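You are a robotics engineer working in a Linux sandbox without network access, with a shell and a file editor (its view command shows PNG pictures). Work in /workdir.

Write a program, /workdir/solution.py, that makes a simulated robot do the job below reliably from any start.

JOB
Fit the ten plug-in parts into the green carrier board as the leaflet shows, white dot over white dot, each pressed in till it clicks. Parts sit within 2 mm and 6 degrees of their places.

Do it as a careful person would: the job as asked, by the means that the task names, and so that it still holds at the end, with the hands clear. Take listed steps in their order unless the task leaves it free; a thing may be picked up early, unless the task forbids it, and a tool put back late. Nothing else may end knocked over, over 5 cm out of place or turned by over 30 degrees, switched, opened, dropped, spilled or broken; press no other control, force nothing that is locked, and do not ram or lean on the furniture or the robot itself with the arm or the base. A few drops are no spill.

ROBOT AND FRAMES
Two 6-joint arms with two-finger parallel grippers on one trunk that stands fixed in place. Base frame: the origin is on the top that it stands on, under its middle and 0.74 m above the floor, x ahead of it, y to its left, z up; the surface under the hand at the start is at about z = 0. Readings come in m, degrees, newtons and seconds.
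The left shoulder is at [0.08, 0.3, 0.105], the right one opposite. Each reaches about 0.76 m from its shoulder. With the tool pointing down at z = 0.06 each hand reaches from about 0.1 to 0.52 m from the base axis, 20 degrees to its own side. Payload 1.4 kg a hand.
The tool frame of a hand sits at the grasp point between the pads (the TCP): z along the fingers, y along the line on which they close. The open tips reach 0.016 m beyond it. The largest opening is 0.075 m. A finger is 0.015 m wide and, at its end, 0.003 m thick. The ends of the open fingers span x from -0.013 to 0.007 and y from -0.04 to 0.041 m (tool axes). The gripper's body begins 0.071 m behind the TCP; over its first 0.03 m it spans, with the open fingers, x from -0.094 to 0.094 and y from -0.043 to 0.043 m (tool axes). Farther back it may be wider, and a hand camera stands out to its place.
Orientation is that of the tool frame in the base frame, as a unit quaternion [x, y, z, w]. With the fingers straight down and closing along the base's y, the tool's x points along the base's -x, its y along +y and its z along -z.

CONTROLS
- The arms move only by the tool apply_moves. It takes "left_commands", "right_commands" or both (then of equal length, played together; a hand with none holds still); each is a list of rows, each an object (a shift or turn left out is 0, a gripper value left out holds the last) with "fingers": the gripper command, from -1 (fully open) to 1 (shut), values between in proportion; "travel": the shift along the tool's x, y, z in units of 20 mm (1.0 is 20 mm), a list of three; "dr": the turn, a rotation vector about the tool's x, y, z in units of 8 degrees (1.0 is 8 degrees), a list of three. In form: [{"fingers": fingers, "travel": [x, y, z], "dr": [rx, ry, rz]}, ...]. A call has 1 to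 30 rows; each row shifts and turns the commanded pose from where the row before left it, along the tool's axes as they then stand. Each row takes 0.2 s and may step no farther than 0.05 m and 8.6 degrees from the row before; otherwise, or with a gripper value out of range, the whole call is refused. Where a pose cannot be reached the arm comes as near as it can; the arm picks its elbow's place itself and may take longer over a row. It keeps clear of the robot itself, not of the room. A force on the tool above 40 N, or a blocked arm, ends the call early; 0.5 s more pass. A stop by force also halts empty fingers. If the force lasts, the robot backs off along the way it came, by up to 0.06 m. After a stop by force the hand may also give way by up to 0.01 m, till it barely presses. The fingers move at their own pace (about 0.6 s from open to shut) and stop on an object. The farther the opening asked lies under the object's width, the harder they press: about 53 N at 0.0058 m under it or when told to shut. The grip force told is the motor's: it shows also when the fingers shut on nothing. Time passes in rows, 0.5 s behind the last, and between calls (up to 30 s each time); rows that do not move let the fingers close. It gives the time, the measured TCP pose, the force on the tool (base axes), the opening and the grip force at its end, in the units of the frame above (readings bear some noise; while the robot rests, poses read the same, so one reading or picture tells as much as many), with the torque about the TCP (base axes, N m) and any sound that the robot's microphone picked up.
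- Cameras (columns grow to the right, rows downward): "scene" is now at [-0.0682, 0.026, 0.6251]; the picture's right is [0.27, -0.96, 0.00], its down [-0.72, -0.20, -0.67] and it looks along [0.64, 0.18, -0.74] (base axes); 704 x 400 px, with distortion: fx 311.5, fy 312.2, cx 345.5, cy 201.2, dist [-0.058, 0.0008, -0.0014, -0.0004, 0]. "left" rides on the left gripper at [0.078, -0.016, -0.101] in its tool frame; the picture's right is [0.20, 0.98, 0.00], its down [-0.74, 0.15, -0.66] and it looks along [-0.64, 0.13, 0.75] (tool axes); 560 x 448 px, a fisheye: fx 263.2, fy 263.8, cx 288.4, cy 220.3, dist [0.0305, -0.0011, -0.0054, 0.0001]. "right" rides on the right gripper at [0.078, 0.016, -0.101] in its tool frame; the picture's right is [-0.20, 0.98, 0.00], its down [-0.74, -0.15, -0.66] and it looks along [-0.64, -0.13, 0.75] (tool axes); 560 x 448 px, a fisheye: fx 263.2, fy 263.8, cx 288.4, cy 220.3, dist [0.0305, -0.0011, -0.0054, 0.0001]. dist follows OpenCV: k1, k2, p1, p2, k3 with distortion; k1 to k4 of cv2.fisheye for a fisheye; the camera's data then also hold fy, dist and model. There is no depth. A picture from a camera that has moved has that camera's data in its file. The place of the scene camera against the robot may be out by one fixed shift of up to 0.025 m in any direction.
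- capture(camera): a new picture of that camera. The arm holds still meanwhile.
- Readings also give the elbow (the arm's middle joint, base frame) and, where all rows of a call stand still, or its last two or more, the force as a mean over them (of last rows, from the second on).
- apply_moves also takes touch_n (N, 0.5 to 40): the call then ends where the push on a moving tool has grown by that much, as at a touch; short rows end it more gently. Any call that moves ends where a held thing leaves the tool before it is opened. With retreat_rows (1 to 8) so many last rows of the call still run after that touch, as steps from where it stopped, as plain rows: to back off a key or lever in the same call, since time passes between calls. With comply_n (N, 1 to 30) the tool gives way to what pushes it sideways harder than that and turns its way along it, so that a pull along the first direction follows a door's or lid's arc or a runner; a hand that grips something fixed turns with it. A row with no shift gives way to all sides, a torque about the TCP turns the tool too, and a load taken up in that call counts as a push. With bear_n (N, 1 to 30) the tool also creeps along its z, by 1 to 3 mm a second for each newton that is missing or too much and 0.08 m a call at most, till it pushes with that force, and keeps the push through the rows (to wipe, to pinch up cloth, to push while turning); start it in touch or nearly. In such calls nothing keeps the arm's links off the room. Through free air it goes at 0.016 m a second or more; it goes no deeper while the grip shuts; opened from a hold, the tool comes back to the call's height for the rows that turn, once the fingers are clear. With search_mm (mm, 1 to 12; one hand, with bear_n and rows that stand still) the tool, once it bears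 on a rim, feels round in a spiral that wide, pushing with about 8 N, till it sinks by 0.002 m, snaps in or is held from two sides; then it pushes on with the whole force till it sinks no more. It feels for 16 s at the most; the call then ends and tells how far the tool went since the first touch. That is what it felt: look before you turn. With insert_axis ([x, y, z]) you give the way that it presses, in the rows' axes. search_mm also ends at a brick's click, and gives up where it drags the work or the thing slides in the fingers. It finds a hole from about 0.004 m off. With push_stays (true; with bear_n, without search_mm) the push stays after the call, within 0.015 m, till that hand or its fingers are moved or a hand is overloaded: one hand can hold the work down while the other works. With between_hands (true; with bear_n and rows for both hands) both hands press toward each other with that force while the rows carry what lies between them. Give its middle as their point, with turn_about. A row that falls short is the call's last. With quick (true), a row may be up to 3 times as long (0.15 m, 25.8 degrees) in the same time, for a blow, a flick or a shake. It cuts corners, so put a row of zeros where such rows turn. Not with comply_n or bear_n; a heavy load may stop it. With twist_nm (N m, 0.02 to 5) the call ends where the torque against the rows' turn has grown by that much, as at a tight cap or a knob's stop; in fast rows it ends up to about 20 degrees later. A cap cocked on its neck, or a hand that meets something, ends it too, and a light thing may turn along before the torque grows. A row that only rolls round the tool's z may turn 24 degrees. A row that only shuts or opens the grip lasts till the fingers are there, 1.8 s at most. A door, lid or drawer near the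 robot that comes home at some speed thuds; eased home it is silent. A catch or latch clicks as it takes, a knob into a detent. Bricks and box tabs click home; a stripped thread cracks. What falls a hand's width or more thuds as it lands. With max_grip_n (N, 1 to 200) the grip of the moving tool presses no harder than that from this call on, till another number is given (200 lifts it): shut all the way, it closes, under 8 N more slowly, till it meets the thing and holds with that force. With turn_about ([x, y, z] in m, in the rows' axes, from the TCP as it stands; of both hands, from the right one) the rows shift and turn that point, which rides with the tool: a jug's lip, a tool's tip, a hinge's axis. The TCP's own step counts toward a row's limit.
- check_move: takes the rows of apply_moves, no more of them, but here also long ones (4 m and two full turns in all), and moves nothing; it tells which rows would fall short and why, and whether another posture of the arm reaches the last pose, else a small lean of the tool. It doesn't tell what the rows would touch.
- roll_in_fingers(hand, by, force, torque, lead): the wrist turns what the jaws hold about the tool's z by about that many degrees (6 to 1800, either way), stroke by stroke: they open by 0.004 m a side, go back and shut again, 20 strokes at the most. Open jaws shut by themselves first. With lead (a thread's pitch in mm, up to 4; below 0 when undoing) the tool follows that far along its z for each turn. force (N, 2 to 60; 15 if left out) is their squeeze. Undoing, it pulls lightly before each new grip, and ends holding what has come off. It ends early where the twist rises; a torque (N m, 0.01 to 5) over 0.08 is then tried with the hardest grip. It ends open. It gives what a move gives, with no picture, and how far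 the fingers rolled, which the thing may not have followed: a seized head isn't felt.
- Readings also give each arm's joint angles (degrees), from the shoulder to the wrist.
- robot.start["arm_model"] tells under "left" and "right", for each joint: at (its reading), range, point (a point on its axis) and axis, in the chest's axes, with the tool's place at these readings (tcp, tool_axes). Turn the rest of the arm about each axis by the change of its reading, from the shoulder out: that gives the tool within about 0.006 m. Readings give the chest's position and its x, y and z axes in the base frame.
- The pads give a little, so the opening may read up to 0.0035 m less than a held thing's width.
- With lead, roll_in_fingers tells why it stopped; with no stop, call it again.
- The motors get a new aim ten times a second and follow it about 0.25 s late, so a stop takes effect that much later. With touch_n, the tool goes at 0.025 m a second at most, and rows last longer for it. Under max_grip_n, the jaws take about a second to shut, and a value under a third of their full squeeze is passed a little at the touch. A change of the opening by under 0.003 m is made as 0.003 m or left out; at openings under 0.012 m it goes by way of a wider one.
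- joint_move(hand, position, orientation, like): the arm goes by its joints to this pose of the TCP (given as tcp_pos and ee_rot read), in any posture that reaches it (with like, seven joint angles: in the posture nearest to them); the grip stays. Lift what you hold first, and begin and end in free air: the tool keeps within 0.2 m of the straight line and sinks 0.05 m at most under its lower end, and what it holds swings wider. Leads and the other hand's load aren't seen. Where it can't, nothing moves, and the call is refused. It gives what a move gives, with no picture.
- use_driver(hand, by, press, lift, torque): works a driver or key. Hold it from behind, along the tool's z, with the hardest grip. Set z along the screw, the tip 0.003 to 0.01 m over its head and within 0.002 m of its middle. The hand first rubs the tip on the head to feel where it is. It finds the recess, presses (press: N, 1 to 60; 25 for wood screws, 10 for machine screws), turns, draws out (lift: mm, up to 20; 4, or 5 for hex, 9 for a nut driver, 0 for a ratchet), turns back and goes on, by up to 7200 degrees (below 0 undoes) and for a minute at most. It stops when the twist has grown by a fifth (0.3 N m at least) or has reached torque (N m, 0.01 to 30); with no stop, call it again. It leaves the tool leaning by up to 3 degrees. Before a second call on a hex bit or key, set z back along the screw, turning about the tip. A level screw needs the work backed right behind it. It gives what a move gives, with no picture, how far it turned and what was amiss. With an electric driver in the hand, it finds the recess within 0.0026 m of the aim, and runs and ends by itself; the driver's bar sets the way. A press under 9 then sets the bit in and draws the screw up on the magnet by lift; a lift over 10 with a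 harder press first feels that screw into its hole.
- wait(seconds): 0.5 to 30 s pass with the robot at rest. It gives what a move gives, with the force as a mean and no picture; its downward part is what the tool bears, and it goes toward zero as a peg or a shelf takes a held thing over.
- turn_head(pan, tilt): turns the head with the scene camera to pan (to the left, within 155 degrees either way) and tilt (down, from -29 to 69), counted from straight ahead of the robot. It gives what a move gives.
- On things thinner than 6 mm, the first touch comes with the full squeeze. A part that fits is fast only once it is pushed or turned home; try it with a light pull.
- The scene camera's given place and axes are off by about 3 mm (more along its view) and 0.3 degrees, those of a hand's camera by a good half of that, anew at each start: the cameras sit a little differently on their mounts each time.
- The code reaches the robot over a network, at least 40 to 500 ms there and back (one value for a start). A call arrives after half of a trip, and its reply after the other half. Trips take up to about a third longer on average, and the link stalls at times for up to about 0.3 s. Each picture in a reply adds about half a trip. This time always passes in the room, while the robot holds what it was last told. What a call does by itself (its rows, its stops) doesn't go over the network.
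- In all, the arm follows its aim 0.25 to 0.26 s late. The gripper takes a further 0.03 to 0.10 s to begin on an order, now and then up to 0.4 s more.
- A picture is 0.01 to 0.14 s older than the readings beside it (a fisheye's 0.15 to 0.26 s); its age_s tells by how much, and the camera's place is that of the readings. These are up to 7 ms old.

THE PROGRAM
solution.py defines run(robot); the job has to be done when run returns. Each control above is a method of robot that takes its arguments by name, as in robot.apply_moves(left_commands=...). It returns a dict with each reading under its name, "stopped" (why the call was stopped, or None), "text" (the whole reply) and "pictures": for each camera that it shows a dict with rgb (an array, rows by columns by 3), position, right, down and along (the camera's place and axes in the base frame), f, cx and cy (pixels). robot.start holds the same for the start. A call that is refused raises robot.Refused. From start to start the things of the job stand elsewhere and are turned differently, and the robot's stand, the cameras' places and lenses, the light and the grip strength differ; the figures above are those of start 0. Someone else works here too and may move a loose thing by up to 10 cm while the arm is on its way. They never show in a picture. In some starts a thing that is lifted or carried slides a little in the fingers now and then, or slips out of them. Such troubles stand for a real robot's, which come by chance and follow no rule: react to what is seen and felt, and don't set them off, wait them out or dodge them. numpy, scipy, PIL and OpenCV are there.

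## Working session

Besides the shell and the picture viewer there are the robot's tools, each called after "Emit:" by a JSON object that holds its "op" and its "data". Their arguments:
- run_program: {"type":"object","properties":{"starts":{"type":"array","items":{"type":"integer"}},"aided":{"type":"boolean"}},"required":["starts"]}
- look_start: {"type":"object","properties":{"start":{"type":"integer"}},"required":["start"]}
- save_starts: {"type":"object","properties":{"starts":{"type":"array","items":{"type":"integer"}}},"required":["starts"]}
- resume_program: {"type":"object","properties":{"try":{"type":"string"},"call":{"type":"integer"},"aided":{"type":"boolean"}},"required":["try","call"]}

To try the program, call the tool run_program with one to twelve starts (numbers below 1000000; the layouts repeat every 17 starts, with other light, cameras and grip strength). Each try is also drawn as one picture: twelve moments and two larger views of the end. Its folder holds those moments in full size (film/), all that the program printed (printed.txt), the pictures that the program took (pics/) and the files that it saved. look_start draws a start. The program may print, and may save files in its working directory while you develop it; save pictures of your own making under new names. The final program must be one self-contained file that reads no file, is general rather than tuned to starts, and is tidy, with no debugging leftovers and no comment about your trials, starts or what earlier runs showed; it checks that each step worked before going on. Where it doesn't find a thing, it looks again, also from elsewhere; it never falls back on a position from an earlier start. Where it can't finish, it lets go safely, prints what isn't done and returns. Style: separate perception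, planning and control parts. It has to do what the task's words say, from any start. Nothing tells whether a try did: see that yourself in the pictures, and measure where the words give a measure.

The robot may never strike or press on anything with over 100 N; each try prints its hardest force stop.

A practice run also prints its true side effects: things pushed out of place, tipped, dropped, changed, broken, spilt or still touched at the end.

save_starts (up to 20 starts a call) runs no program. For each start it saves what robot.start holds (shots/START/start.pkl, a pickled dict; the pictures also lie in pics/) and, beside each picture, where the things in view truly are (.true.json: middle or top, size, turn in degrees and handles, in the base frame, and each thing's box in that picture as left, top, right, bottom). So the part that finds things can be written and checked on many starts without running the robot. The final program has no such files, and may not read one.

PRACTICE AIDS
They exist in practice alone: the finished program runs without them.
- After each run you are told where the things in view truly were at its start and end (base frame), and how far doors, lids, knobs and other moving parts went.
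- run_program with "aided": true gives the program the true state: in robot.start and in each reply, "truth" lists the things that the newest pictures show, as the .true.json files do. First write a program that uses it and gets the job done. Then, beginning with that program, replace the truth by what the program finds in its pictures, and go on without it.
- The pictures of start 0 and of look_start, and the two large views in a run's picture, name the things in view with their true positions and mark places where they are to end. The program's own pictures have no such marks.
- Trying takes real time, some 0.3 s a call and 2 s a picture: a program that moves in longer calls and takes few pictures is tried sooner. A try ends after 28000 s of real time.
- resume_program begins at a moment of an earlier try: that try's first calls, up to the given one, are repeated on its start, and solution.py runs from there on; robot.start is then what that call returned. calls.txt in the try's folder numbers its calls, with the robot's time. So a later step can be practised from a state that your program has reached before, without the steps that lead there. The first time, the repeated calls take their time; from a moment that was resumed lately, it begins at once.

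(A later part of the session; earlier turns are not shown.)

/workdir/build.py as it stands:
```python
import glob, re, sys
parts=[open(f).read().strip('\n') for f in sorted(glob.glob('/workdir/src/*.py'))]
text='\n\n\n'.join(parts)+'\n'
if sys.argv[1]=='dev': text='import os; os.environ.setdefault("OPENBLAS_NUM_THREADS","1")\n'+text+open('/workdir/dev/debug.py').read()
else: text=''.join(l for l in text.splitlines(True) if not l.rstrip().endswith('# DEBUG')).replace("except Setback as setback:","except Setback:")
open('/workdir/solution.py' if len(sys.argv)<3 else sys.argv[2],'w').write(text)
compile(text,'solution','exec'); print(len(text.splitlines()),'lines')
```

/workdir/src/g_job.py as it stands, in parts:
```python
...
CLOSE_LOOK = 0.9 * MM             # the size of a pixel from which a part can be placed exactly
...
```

Emit:
{"op": "run_program", "data": {"starts": [6], "aided": true}}

```text
start 6: the program crashed; ended at 64 s after 20 calls; force stops 0; side effects: none; picture: runs/011_start6/film.png
truly, at the start (base frame, m): motor driver module middle [0.129, -0.169, 0.011], turned -113.0 degrees; motor driver module middle [0.385, 0.164, 0.011], turned -126.0 degrees; motor driver module middle [0.198, -0.15, 0.011], turned -30.0 degrees; regulator module middle [0.125, 0.209, 0.01], turned 67.0 degrees; processor module middle [0.171, -0.015, 0.007], turned -165.0 degrees; motion sensor module middle [0.264, 0.21, 0.009], turned 171.0 degrees; radio module middle [0.477, -0.104, 0.01], turned 108.0 degrees; power relay middle [0.236, -0.28, 0.009], turned 17.0 degrees; fuse cartridge middle [0.143, 0.124, 0.005], turned 72.0 degrees; round buzzer middle [0.221, -0.22, 0.009], turned 50.0 degrees; leaflet middle [0.617, -0.009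, 0.133], turned -90.0 degrees
truly, at the end (base frame, m): motor driver module middle [0.129, -0.169, 0.011], turned -113.0 degrees; motor driver module middle [0.385, 0.164, 0.011], turned -126.0 degrees; motor driver module middle [0.198, -0.15, 0.011], turned -30.0 degrees; regulator module middle [0.125, 0.209, 0.01], turned 67.0 degrees; processor module middle [0.171, -0.015, 0.007], turned -165.0 degrees; motion sensor module middle [0.264, 0.21, 0.009], turned 171.0 degrees; radio module middle [0.477, -0.104, 0.01], turned 108.0 degrees; power relay middle [0.236, -0.28, 0.009], turned 17.0 degrees; fuse cartridge middle [0.143, 0.124, 0.005], turned 72.0 degrees; round buzzer middle [0.221, -0.22, 0.009], turned 50.0 degrees; leaflet middle [0.617, -0.009, 0.133], turned -90.0 degrees
[9 24s] calibrate 0.92 [-11.1 -12.2   0.8   0.1  -0.5  -2.8]
[9 24s]    mount 0.86 [  79.8   15.5 -101.6]
[11 31s] calibrate 0.95 [ 1.5  0.4 -3.   0.6  0.1  0.1]
[11 31s]    mount 0.88 [  79.7   15.6 -101.8]
[13 36s] calibrate 0.94 [ 0.3  1.7 -0.1 -0.   0.3 -0.2]
[13 36s]    mount 0.81 [  79.9   15.5 -102. ]
[15 42s] calibrate 0.92 [-0.4  0.1 -0.2  1.   0.1 -0.1]
[15 42s]    mount 0.91 [  79.6   15.5 -101.6]
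[18 55s] calibrate 0.89 [ 1.7 -0.9  0.3  0.9  0.   0.2]
[18 55s]    mount 0.92 [  79.8   15.5 -101.3]
[20 63s] calibrate 0.95 [ 1.1  1.1 -0.7 -0.5  0.2 -0. ]
[20 63s]    mount 0.86 [  78.9   15.3 -101.4]
[20 63s] calibrated right [-0.28  0.24  0.4   0.31 -1.68 -2.7 ] [  79.8   15.5 -101.6]
[20 63s] set up [311.2  -9.1  18. ] y-90.0 [-20.4   9.4  -6.7] [518.  -8.   0.] y0.0
real 22 waiting 15 cpu 7 calls 20 sim 63.0
Traceback (most recent call last):
  File "solution.py", line 1919, in run
    try: _D.job.run()
         ~~~~~~~~~~^^
  File "solution.py", line 1695, in run
    self.set_up()
    ~~~~~~~~~~~^^
  File "solution.py", line 1583, in set_up
    self.observe(view)
    ~~~~~~~~~~~~^^^^^^
  File "solution.py", line 1628, in observe
    if not self.identify(blob, part, exactly=part is focus):
           ~~~~~~~~~~~~~^^^^^^^^^^^^^^^^^^^^^^^^^^^^^^^^^^^
  File "solution.py", line 1638, in identify
    tries = [(kinds, False)] + [(kinds, True)] * (blob.pixel_size < CLOSE_LOOK and (exactly or blob.whole))
                               ~~~~~~~~~~~~~~~~^~~~~~~~~~~~~~~~~~~~~~~~~~~~~~~~~~~~~~~~~~~~~~~~~~~~~~~~~~~~
TypeError: can't multiply sequence by non-int of type 'numpy.bool'
```

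```bash
cd /workdir; python - <<'E'
import re
p='src/g_job.py'; s=open(p).read()
s=s.replace("[(kinds, True)] * (blob.pixel_size < CLOSE_LOOK and (exactly or blob.whole))","[(kinds, True)] * bool(blob.pixel_size < CLOSE_LOOK and (exactly or blob.whole))")
open(p,'w').write(s)
E
python build.py dev
```

```text
1922 lines
```

Emit:
{"op": "run_program", "data": {"starts": [6], "aided": true}}

```text
start 6: the program ran to its end; ended at 1825 s after 695 calls; force stops 0; side effects: none; picture: runs/012_start6/film.png
truly, at the start (base frame, m): motor driver module middle [0.129, -0.169, 0.011], turned -113.0 degrees; motor driver module middle [0.385, 0.164, 0.011], turned -126.0 degrees; motor driver module middle [0.198, -0.15, 0.011], turned -30.0 degrees; regulator module middle [0.125, 0.209, 0.01], turned 67.0 degrees; processor module middle [0.171, -0.015, 0.007], turned -165.0 degrees; motion sensor module middle [0.264, 0.21, 0.009], turned 171.0 degrees; radio module middle [0.477, -0.104, 0.01], turned 108.0 degrees; power relay middle [0.236, -0.28, 0.009], turned 17.0 degrees; fuse cartridge middle [0.143, 0.124, 0.005], turned 72.0 degrees; round buzzer middle [0.221, -0.22, 0.009], turned 50.0 degrees; leaflet middle [0.617, -0.009, 0.133], turned -90.0 degrees
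truly, at the end (base frame, m): motor driver module middle [0.361, -0.03, 0.028], turned -90.0 degrees; motor driver module middle [0.361, 0.062, 0.028], turned -90.0 degrees; motor driver module middle [0.361, 0.016, 0.028], turned -89.0 degrees; regulator module middle [0.125, 0.209, 0.01], turned 67.0 degrees; processor module middle [0.315, 0.048, 0.025], turned -90.0 degrees; motion sensor module middle [0.315, -0.018, 0.027], turned -90.0 degrees; radio module middle [0.477, -0.104, 0.01], turned 108.0 degrees; power relay middle [0.236, -0.28, 0.009], turned 17.0 degrees; fuse cartridge middle [0.143, 0.124, 0.005], turned 72.0 degrees; round buzzer middle [0.27, -0.069, 0.029], turned 129.0 degrees
63)] | vs truth [-18.   3.  12.] yaw 1 tilt 2/90
[642 1746s]    plan left 0 w 22.00 pitch -2 cant 0 final
[648 1754s] SETBACK the fingers haven't closed on the part as planned
[648 1754s] ===== 8 fuse [125.2 126.5  17. ]
[648 1754s]    plan left 0 w 22.00 pitch -2 cant 0 final
[650 1756s]    blob unexplained [ 33.  -23.5  10. ]
[650 1756s]    seen exactly fuse 0.61 [125.8 127.3   7.1] y73.1 whole [('fus', 0.61, 73), ('fus', 0.546, 86), ('fus', 0.487, 62)] | vs truth [-17.   3.  12.] yaw 1 tilt 2/90
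[650 1756s]    plan left 0 w 22.00 pitch -1 cant 0 final
[656 1766s] SETBACK the fingers haven't closed on the part as planned
[656 1766s] ===== 8 fuse [126.  127.2  17.1]
[656 1766s]    plan left 0 w 22.00 pitch -1 cant 0 final
[658 1767s]    blob unexplained [ 32.5 -23.   10. ]
[658 1767s]    seen exactly fuse 0.59 [125.5 127.2   6.8] y73.1 whole [('fus', 0.594, 73), ('fus', 0.52, 101), ('fus', 0.486, 59), ('fus', 0.46, 159)] | vs truth [-17.   3.  12.] yaw 1 tilt 2/90
[658 1767s]    plan left 0 w 22.00 pitch -2 cant 0 final
[666 1779s] SETBACK the fingers haven't closed on the part as planned
[666 1779s] ===== 8 fuse [125.8 127.2  16.8]
[666 1779s]    plan left 0 w 22.00 pitch -2 cant 0 final
[668 1780s]    seen exactly fuse 0.60 [124.7 126.8   6.9] y72.9 whole [('fus', 0.597, 73), ('fus', 0.536, 95), ('fus', 0.496, 60)] | vs truth [-18.   3.  12.] yaw 1 tilt 2/90
[668 1780s]    plan left 0 w 22.00 pitch -2 cant 0 final
[675 1791s] SETBACK the fingers haven't closed on the part as planned
[675 1791s] ===== 8 fuse [124.9 126.7  16.9]
[675 1791s]    plan left 0 w 22.00 pitch -2 cant 0 final
[677 1792s]    seen exactly fuse 0.59 [124.7 126.8   8. ] y72.9 whole [('fus', 0.593, 73), ('fus', 0.527, 92), ('fus', 0.47, 62), ('fus', 0.437, 159)] | vs truth [-18.   3.  13.] yaw 1 tilt 2/90
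[677 1792s]    plan left 0 w 22.00 pitch -2 cant 0 final
[685 1804s] SETBACK the fingers haven't closed on the part as planned
[685 1804s] ===== 8 fuse [124.9 126.7  18. ]
[685 1804s]    plan left 0 w 22.00 pitch -2 cant 0 final
[687 1806s]    blob unexplained [ 32.8 -24.6  10. ]
[687 1806s]    seen exactly fuse 0.59 [125.8 127.1   6.1] y72.9 whole [('fus', 0.593, 73), ('fus', 0.545, 92), ('fus', 0.5, 60)] | vs truth [-17.   3.  11.] yaw 1 tilt 2/90
[687 1806s]    plan left 0 w 22.00 pitch -2 cant 0 final
[693 1815s] SETBACK the fingers haven't closed on the part as planned
Not fitted: regulator, processor, radio, buzzer, relay, fuse
real 638 waiting 504 cpu 137 calls 695 sim 1824.9
```

```bash
cd /workdir; head -150 runs/012_start6/printed.txt | cut -c1-260
```

```text
[9 24s] calibrate 0.92 [-11.2 -11.7   0.9   0.2  -0.5  -2.8]
[9 24s]    mount 0.86 [  79.8   15.5 -101.6]
[11 31s] calibrate 0.95 [ 1.1  0.6 -3.1  0.8  0.1  0.1]
[11 31s]    mount 0.88 [  79.8   15.6 -101.9]
[13 36s] calibrate 0.94 [ 0.6  1.7 -0.  -0.   0.3 -0.2]
[13 36s]    mount 0.81 [  79.9   15.5 -102. ]
[15 42s] calibrate 0.93 [ 0.6  0.8 -0.2  1.   0.2 -0.3]
[15 42s]    mount 0.91 [  79.6   15.5 -101.6]
[18 56s] calibrate 0.89 [ 1.7 -0.5  0.4  1.  -0.1  0.1]
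[18 56s]    mount 0.92 [  79.8   15.5 -101.3]
[20 63s] calibrate 0.95 [ 0.4  1.4 -0.8 -0.5  0.2  0. ]
[20 63s]    mount 0.86 [  79.    15.3 -101.1]
[20 63s] calibrated right [-0.28  0.11  0.44  0.37 -1.69 -2.76] [  79.8   15.5 -101.6]
[20 63s] set up [310.8  -9.2  18. ] y-90.0 [-20.    9.3  -7.3] [518.  -8.   0.] y0.0
[20 63s] scene [('driv', [383.0, 163.0]), ('sens', [259.0, 211.0]), ('rela', [229.0, -277.0]), ('buzz', [216.0, -218.0]), ('driv', [194.0, -150.0]), ('proc', [166.0, -15.0]), ('fuse', [136.0, 123.0]), ('regu?', [123.0, 211.0]), ('driv', [125.0, -168.0])]
[20 63s] scene [('driv', [383.0, 163.0]), ('sens', [259.0, 211.0]), ('rela', [229.0, -277.0]), ('buzz', [216.0, -218.0]), ('driv', [194.0, -150.0]), ('proc', [166.0, -15.0]), ('fuse', [136.0, 123.0]), ('driv', [125.0, -168.0]), ('regu?', [123.0, 211.0])]
[20 63s] ===== 0 driver [383.1 163.2  10.3]
[20 63s]    plan left 6 w 15.10 pitch 0 cant 0 final
[25 87s] calibrate 0.91 [16.   0.9 12.2  1.6 -2.6 -2.2]
[25 87s]    mount 0.90 [ 75.9 -15.7 -98. ]
[27 94s] calibrate 0.96 [ 1.7 -1.1 -2.6  0.5 -0.5  0.1]
[27 94s]    mount 0.94 [ 75.6 -15.9 -98. ]
[29 102s] calibrate 0.93 [-1.5  1.   1.4  0.6  0.3  0.3]
[29 102s]    mount 0.92 [ 75.6 -15.9 -97.9]
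[34 122s] calibrate 0.94 [-2.5  1.2  0.5  0.  -0.5 -0.4]
[34 122s]    mount 0.86 [ 75.9 -15.8 -99.1]
[36 127s] calibrate 0.96 [-0.1 -0.1 -0.  -0.2 -0.3 -0.1]
[36 127s]    mount 0.83 [ 75.3 -15.8 -97.5]
[36 127s] calibrated left [-0.71  0.16  0.7   2.41  1.06  1.49] [ 75.6 -15.8 -98. ]
[39 140s]    seen exactly driver 0.89 [374.8 169.6  -1.1] y-126.2 whole [('dri', 0.892, -126), ('dri', 0.624, 55)] | vs truth [-10.   5.  -2.] yaw -0 tilt 1/0
[39 140s]    plan left 6 w 15.10 pitch -1 cant 0 final
[42 152s]    seen exactly driver 0.82 [375.5 168.9   0.9] y-124.5 whole [('dri', 0.816, -125), ('dri', 0.631, 55)] | vs truth [-10.   5.   0.] yaw 1 tilt 1/0
[42 152s]    plan left 6 w 15.10 pitch 0 cant 0 final
[46 157s]    grasped w 14.10 off [-0.2  1.  -2.6 -0.  -0.1 -0.4]
[48 158s]    in hand 0.87 [-0.5  0.5  4.   0.3  0.1 -0.6] | vs truth [-11.   4.  -3.] yaw 1 tilt 0/0
[51 165s]    socket b 0.78 [-4.   2.   0.6] p 0.80 [ 2.4 -0.4 -5.7 -0.1  1.8 -0. ] OFF [-0.  -0.3 16.5 -1.3  0.4 -0.2]
[56 174s]    call left 8 {'bear_n': 5} [352.9  67.1  49.1] F [3.9, -3.9, 6.0] w 14.10 
[57 174s]    socket b 0.75 [-3.6  1.7  0.8] p 0.76 [-0.01  0.    0.01  0.    0.46 -0.  ] OFF [-0.    0.   -0.01 -0.01  0.43 -0.  ]
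[58 178s]    call left 12 {'bear_n': 28} [351.3  66.9  40.9] F [-0.3, -3.3, 24.4] w 14.10 heard: snap
[59 178s]    socket b 0.76 [-3.9  2.  -2. ] p 0.76 [-0.   -0.    0.   -0.    0.28 -0.  ] OFF [-0.   -0.   -0.01  0.02  0.25 -0.  ]
[60 181s]    call left 3 {'bear_n': 1} [351.5  67.3  42.2] F [-4.5, 1.9, 12.9] w 14.10 
[63 184s] ===== 1 driver [ 194.  -149.6   10.3]
[63 184s]    plan right 1 w 15.10 pitch 0 cant 0 final
[69 205s]    seen exactly driver 0.85 [ 191.9 -150.1    1.5] y-29.1 whole [('dri', 0.852, -29), ('dri', 0.645, 151)] | vs truth [-6. -0.  1.] yaw 1 tilt 1/0
[69 205s]    seen processor 0.57 [-9.  89.8  0. ] y60.0   | vs truth [-180.  105.   -1.] yaw -135 tilt 0/0
[69 205s]    plan right 1 w 15.10 pitch 0 cant -1 final
[75 212s]    grasped w 14.10 off [ 0.8  0.8 -1.7  0.1 -0.1 -0.3]
[77 214s]    in hand 0.91 [-0.7  0.1 -0.2  0.4  2.7  0.8] | vs truth [-7. -0.  2.] yaw -0 tilt 3/0
[80 222s]    socket b 0.95 [-0.9 -0.5  0.5] p 0.89 [ 0.5  0.1 -0.5  0.   0.5 -0.2] OFF [-0.2 -0.2 13.3 -0.4 -0.2  0.3]
[85 230s]    call right 8 {'bear_n': 5} [351.5  19.2  50.5] F [6.6, 8.1, 6.1] w 14.10 
[86 230s]    socket b 0.95 [-0.6 -0.2  0.1] p 0.88 [ 1.2  0.3 -1.4  0.2 -1.2  0.2] OFF [ 0.2 -1.7  7.8  1.6 -0.  -0.3]
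[87 236s]    call right 10 {'bear_n': 28, 'search_mm': 3} [350.9  19.4  45.2] F [-1.2, -2.7, -0.7] w 14.10 the right tool went since the first touch: [0.0001, -0.0001, -0.0052] | heard: snap | stopped in row 10 (right hand): it sank and bears again, or is held
[88 236s]    socket b 0.94 [-0.8 -0.8  0.1] p 0.85 [ 3.7  0.7 -3.3  0.9 -8.1 -0.3] OFF [-0.3 -0.5  4.7 10.1  0.9 -0.2]
[89 239s]    call right 3 {'bear_n': 1} [351.1  19.4  45. ] F [1.8, 1.9, 3.6] w 14.10 
[92 242s] ===== 2 driver [ 125.1 -168.2   10.3]
[92 242s]    plan right 1 w 15.10 pitch 0 cant 0 final
[95 250s]    seen exactly driver 0.85 [ 122.4 -168.4    1.7] y-112.5 whole [('dri', 0.848, -112), ('dri', 0.657, 67), ('dri', 0.377, -23)] | vs truth [-6.  1.  1.] yaw 1 tilt 1/0
[95 250s]    plan right 1 w 15.10 pitch -1 cant 0 final
[99 255s]    grasped w 14.10 off [ 0.3 -0.3 -0.2 -0.2  0.1  0. ]
[101 257s]    in hand 0.90 [-0.1  0.1  0.6  0.4  2.2  0.3] | vs truth [-6.  0.  1.] yaw 0 tilt 3/1
[104 265s]    socket b 0.95 [-0.8  0.1 -0.1] p 0.89 [ 0.3  0.2 -0.1  0.9 -0.4 -0. ] OFF [-1.4  2.1 16.6  1.  -0.5  0.1]
[109 273s]    call right 8 {'bear_n': 5} [353.7 -27.   48. ] F [6.2, 5.9, 4.6] w 14.10 
[110 273s]    socket b 0.95 [-0.1  0.5 -0. ] p 0.88 [ 3.5  0.6 -3.   0.6 -6.6  0. ] OFF [-0.4 -0.4  5.1  6.3  0.4 -0.1]
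[111 277s]    call right 12 {'bear_n': 28} [353.3 -27.3  43.3] F [1.1, -0.9, 22.6] w 14.10 heard: snap
[112 277s]    socket b 0.95 [-0.5  0.5 -3.2] p 0.87 [ 4.2  0.9 -3.8  1.2 -7.5 -0.6] OFF [-0.4 -0.4  4.3  9.2  2.   0.3]
[113 280s]    call right 3 {'bear_n': 1} [353.2 -27.1  44.4] F [-5.1, -3.7, 11.8] w 14.10 
[121 296s] scene [('sens', [259.0, 211.0]), ('rela', [229.0, -277.0]), ('buzz', [216.0, -218.0]), ('proc', [166.0, -15.0]), ('fuse', [136.0, 123.0]), ('regu?', [123.0, 211.0]), ('proc?', [39.0, -0.0])]
[121 296s] ===== 3 regulator [122.7 211.    9.8]
[121 296s]    plan left 0 w 34.00 pitch 0 cant 0 [160.  40.   0.] y0.0 up [0. 0. 1.]
[124 307s]    seen exactly regulator 0.79 [113.  210.9   1.5] y67.8  [('reg', 0.785, 68)] | vs truth [-12.   2.   1.] yaw 1 tilt 1/0
[124 307s]    seen processor 0.46 [140.1 351.3   0. ] y30.0   | vs truth [-31. 366.  -1.] yaw -165 tilt 0/0
[124 307s]    no plan
[124 307s] SETBACK there is no way to take the part
[128 319s] scene [('sens', [259.0, 211.0]), ('rela', [229.0, -277.0]), ('buzz', [216.0, -218.0]), ('proc', [166.0, -15.0]), ('fuse', [136.0, 123.0]), ('regu?', [113.0, 211.0]), ('proc?', [39.0, -0.0])]
[128 319s] ===== 3 regulator [112.9 210.8  11.2]
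[128 319s]    no plan
[131 328s]    seen exactly regulator 0.56 [112.9 210.5   5.2] y67.8  [('reg', 0.562, 68), ('fus', 0.361, -9), ('fus', 0.33, 167), ('fus', 0.255, 170), ('fus', 0.252, 19)] | vs truth [-12.   1.   5.] yaw 1 tilt 0/0
[131 328s]    plan left 7 w 22.00 pitch 0 cant -12 [160.  40.   0.] y-150.0 up [0. 0. 1.]
[133 344s]    call left 30 {} [115.8 212.2  76.2] F [-1.2, -0.2, 2.5] w 44.00 left hand out of reach, approached as far as the arm can: row 29 (row 29: the arm would meet the robot's body; short by 0.004 m and 0.0 degrees)
[133 344s] SETBACK a pose is out of reach
[133 344s] ===== 3 regulator [112.8 210.5  15. ]
[133 344s]    plan left 7 w 22.00 pitch 0 cant -12 [160.  40.   0.] y-150.0 up [0. 0. 1.]
[135 347s]    call left 4 {} [117.1 206.2  74. ] F [0.4, 1.2, 1.3] w 44.00 left hand out of reach, approached as far as the arm can: row 2 (row 2: the arm would meet the robot's body; short by 0.008 m and 1.0 degrees)
[135 347s] SETBACK a pose is out of reach
[135 347s] ===== 3 regulator [112.8 210.5  15. ]
[135 347s]    plan left 7 w 22.00 pitch 0 cant -12 [160.  40.   0.] y-150.0 up [0. 0. 1.]
[137 349s]    call left 3 {} [115.9 209.1  73.8] F [0.3, -1.9, 1.1] w 44.00 left hand out of reach, approached as far as the arm can: row 2 (row 2: the arm would meet the robot's body; short by 0.013 m and 1.0 degrees)
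[137 349s] SETBACK a pose is out of reach
[137 349s] ===== 3 regulator [112.8 210.5  15. ]
[137 349s]    plan left 7 w 22.00 pitch 0 cant -12 [160.  40.   0.] y-150.0 up [0. 0. 1.]
[139 352s]    call left 3 {} [115.4 209.6  73.1] F [-0.1, 2.1, -0.4] w 44.00 left hand out of reach, approached as far as the arm can: row 2 (row 2: the arm would meet the robot's body; short by 0.014 m and 1.0 degrees)
[139 352s] SETBACK a pose is out of reach
[139 352s] ===== 3 regulator [112.8 210.5  15. ]
[139 352s]    plan left 7 w 22.00 pitch 0 cant -12 [160.  40.   0.] y-150.0 up [0. 0. 1.]
[141 355s]    call left 3 {} [118.4 205.7  72.6] F [0.0, -0.6, 1.0] w 44.00 left hand out of reach, approached as far as the arm can: row 2 (row 2: the arm would meet the robot's body; short by 0.013 m and 2.0 degrees)
[141 355s] SETBACK a pose is out of reach
[141 355s] ===== 3 regulator [112.8 210.5  15. ]
[141 355s]    plan left 7 w 22.00 pitch 0 cant -12 [160.  40.   0.] y-150.0 up [0. 0. 1.]
[143 358s]    call left 3 {} [115.7 208.6  72.5] F [1.4, 1.0, -0.3] w 44.00 left hand out of reach, approached as far as the arm can: row 2 (row 2: the arm would meet the robot's body; short by 0.013 m and 1.0 degrees)
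[143 358s] SETBACK a pose is out of reach
[143 358s] ===== 3 regulator [112.8 210.5  15. ]
[143 358s]    plan left 7 w 22.00 pitch 0 cant -12 [160.  40.   0.] y-150.0 up [0. 0. 1.]
[145 360s]    call left 3 {} [116.1 208.   74.2] F [2.2, -2.2, 1.3] w 44.00 left hand out of reach, approached as far as the arm can: row 2 (row 2: the arm would meet the robot's body; short by 0.015 m and 1.0 degrees)
[145 360s] SETBACK a pose is out of reach
[145 360s] ===== 3 regulator [112.8 210.5  15. ]
[145 360s]    plan left 7 w 22.00 pitch 0 cant -12 [160.  40.   0.] y-150.0 up [0. 0. 1.]
[147 363s]    call left 3 {} [115.7 209.1  72.3] F [0.3, 4.3, -2.5] w 44.00 left hand out of reach, approached as far as the arm can: row 2 (row 2: the arm would meet the robot's body; short by 0.014 m and 1.0 degrees)
[147 363s] SETBACK a pose is out of reach
[147 363s] ===== 3 regulator [112.8 210.5  15. ]
[147 363s]    plan left 7 w 22.00 pitch 0 cant -12 [160.  40.   0.] y-150.0 up [0. 0. 1.]
[149 366s]    call left 3 {} [116.2 208.8  73. ] F [0.7, -1.1, -0.4] w 44.00 left hand out of reach, approached as far as the arm can: row 2 (row 2: the arm would meet the robot's body; short by 0.014 m and 1.0 degrees)
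[149 366s] SETBACK a pose is out of reach
[149 366s] ===== 3 regulator [112.8 210.5  15. ]
[149 366s]    plan left 7 w 22.00 pitch 0 cant -12 [160.  40.   0.] y-150.0 up [0. 0. 1.]
[151 369s]    call left 3 {} [115.6 209.   72.3] F [-2.9, 2.4, -1.2] w 44.00 left hand out of reach, approached as far as the arm can: row 2 (row 2: the arm would meet the robot's body; short by 0.013 m and 0.0 degrees)
[151 369s] SETBACK a pose is out of reach
[151 369s] ===== 3 regulator [112.8 210.5  15. ]
[151 369s]    plan left 7 w 22.00 pitch 0 cant -12 [160.  40.   0.] y-150.0 up [0. 0. 1.]
[153 372s]    call left 3 {} [117.2 208.   72.6] F [1.4, -3.1, 2.1] w 44.00 left hand out of reach, approached as far as the arm can: row 2 (row 2: the arm would meet the robot's body; short by 0.013 m and 2.0 degrees)
[153 372s] SETBACK a pose is out of reach
[153 372s] ===== 4 processor [166.4 -14.6   6.2]
[153 372s]    plan left 6 w 26.00 pitch 0 cant 0 final
[156 378s]    seen exactly processor 0.85 [163.5 -13.8   2.6] y-164.8 whole [('pro', 0.852, -165)] | vs truth [-8.  1.  2.] yaw 0 tilt 1/0
[156 378s]    plan left 6 w 26.00 pitch -1 cant 1 final
[162 385s]    grasped w 25.00 off [ 0.1 -0.9 -0.   0.1  0.1 -0. ]
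[164 387s]    in hand 0.87 [ 2.3 -0.3  0.4  0.2 -4.8  1.3] | vs truth [-5.  2.  2.] yaw -1 tilt 4/1
[167 394s]    socket b 0.84 [-1.8  1.1 -0.7] p 0.85 [-2.7  0.4 -0.1 -0.   2.7 -0.9] OFF [ 4.2 -0.4 11.6 -0.4  2.1  0.2]
[172 402s]    call left 8 {'bear_n': 5} [311.4  47.7  44.8] F [1.3, -0.4, 5.5] w 25.00 
[173 402s]    socket b 0.80 [-1.7  0.1 -0.4] p 0.87 [-1.   0.  -1.7 -0.3  2.2 -0.9] OFF [ 3.7  4.9  6.7  0.4 -2.3 -0. ]
[174 420s]    call left 10 {'bear_n': 28, 'search_mm': 3} [311.1  47.5  43.8] F [0.9, 0.0, 13.4] w 25.00 the left tool went since the first touch: [0.0, -0.0002, -0.0001]
[175 423s]    call left 12 {'bear_n': 28} [310.9  48.2  41.1] F [-0.5, -1.6, 26.7] w 25.00 
[176 423s]    socket b 0.80 [-2.4  0.  -3.8] p 0.80 [-0.3  0.  -1.7  0.   0.3 -0.7] OFF [ 3.9  5.   6.3  1.6 -4.5 -0.2]
[177 425s]    call left 3 {'bear_n': 1} [311.2  48.2  42.8] F [-5.0, 5.2, 14.2] w 25.00 
[181 429s]    socket b 0.84 [-1.9 -1.5 -0.7] p 0.87 [-2.6  0.5 -0.1  0.6  2.6 -1.3] OFF [ 3.8  2.1 14.4 -0.7  1.3  1.4]
[184 435s]    call left 8 {'bear_n': 5} [306.3  52.7  40.3] F [4.5, -4.5, 5.6] w 25.00 
[185 435s]    socket b 0.76 [-2.7  0.7 -0.1] p 0.88 [-0.8  0.  -1.9  0.3  2.4 -1. ] OFF [-0.8 -0.7  2.6  0.7 -0.6 -0.3]
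[186 438s]    call left 12 {'bear_n': 28} [306.1  53.3  35.3] F [0.0, -2.0, 25.4] w 25.00 heard: snap
[189 445s] SETBACK the board isn't seen
[189 445s] ===== 4 processor [166.1 -13.5  41.8]
[189 445s]    plan left 6 w 26.00 pitch 4 cant 1 final
[192 451s] SETBACK the part isn't where it was seen
[196 465s] scene [('sens', [259.0, 211.0]), ('rela', [229.0, -277.0]), ('buzz', [216.0, -218.0]), ('fuse', [136.0, 123.0]), ('regu', [113.0, 210.0]), ('proc?', [39.0, -0.0])]
[196 465s] ===== 4 processor [38.6 -0.   6.2]
[196 465s]    no plan
[199 477s]    seen exactly processor 0.44 [20.6  8.6 32.2] y-89.8  [('pro', 0.435, -90), ('pro', 0.432, 90), ('pro', 0.401, -114), ('pro', 0.397, -50), ('pro', 0.238, 105)] | vs truth [-294.  -39.    1.] yaw -56 tilt 179/0
[199 477s] SETBACK the part isn't where it was seen
[203 491s] scene [('sens', [259.0, 211.0]), ('rela', [229.0, -277.0]), ('buzz', [216.0, -218.0]), ('fuse', [136.0, 123.0]), ('regu', [113.0, 210.0]), ('proc?', [39.0, 0.0])]
[203 491s] ===== 4 processor [38.5  0.5  6.2]
[203 491s]    no plan
[206 503s]    seen exactly processor 0.46 [ 24.  -10.9  34.4] y146.8  [('pro', 0.46, 147), ('pro', 0.454, 89), ('pro', 0.446, -91), ('pro', 0.444, -26), ('pro', 0.402, -38)] | vs truth [-285.  -60.    9.] yaw 170 tilt 91/0
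```

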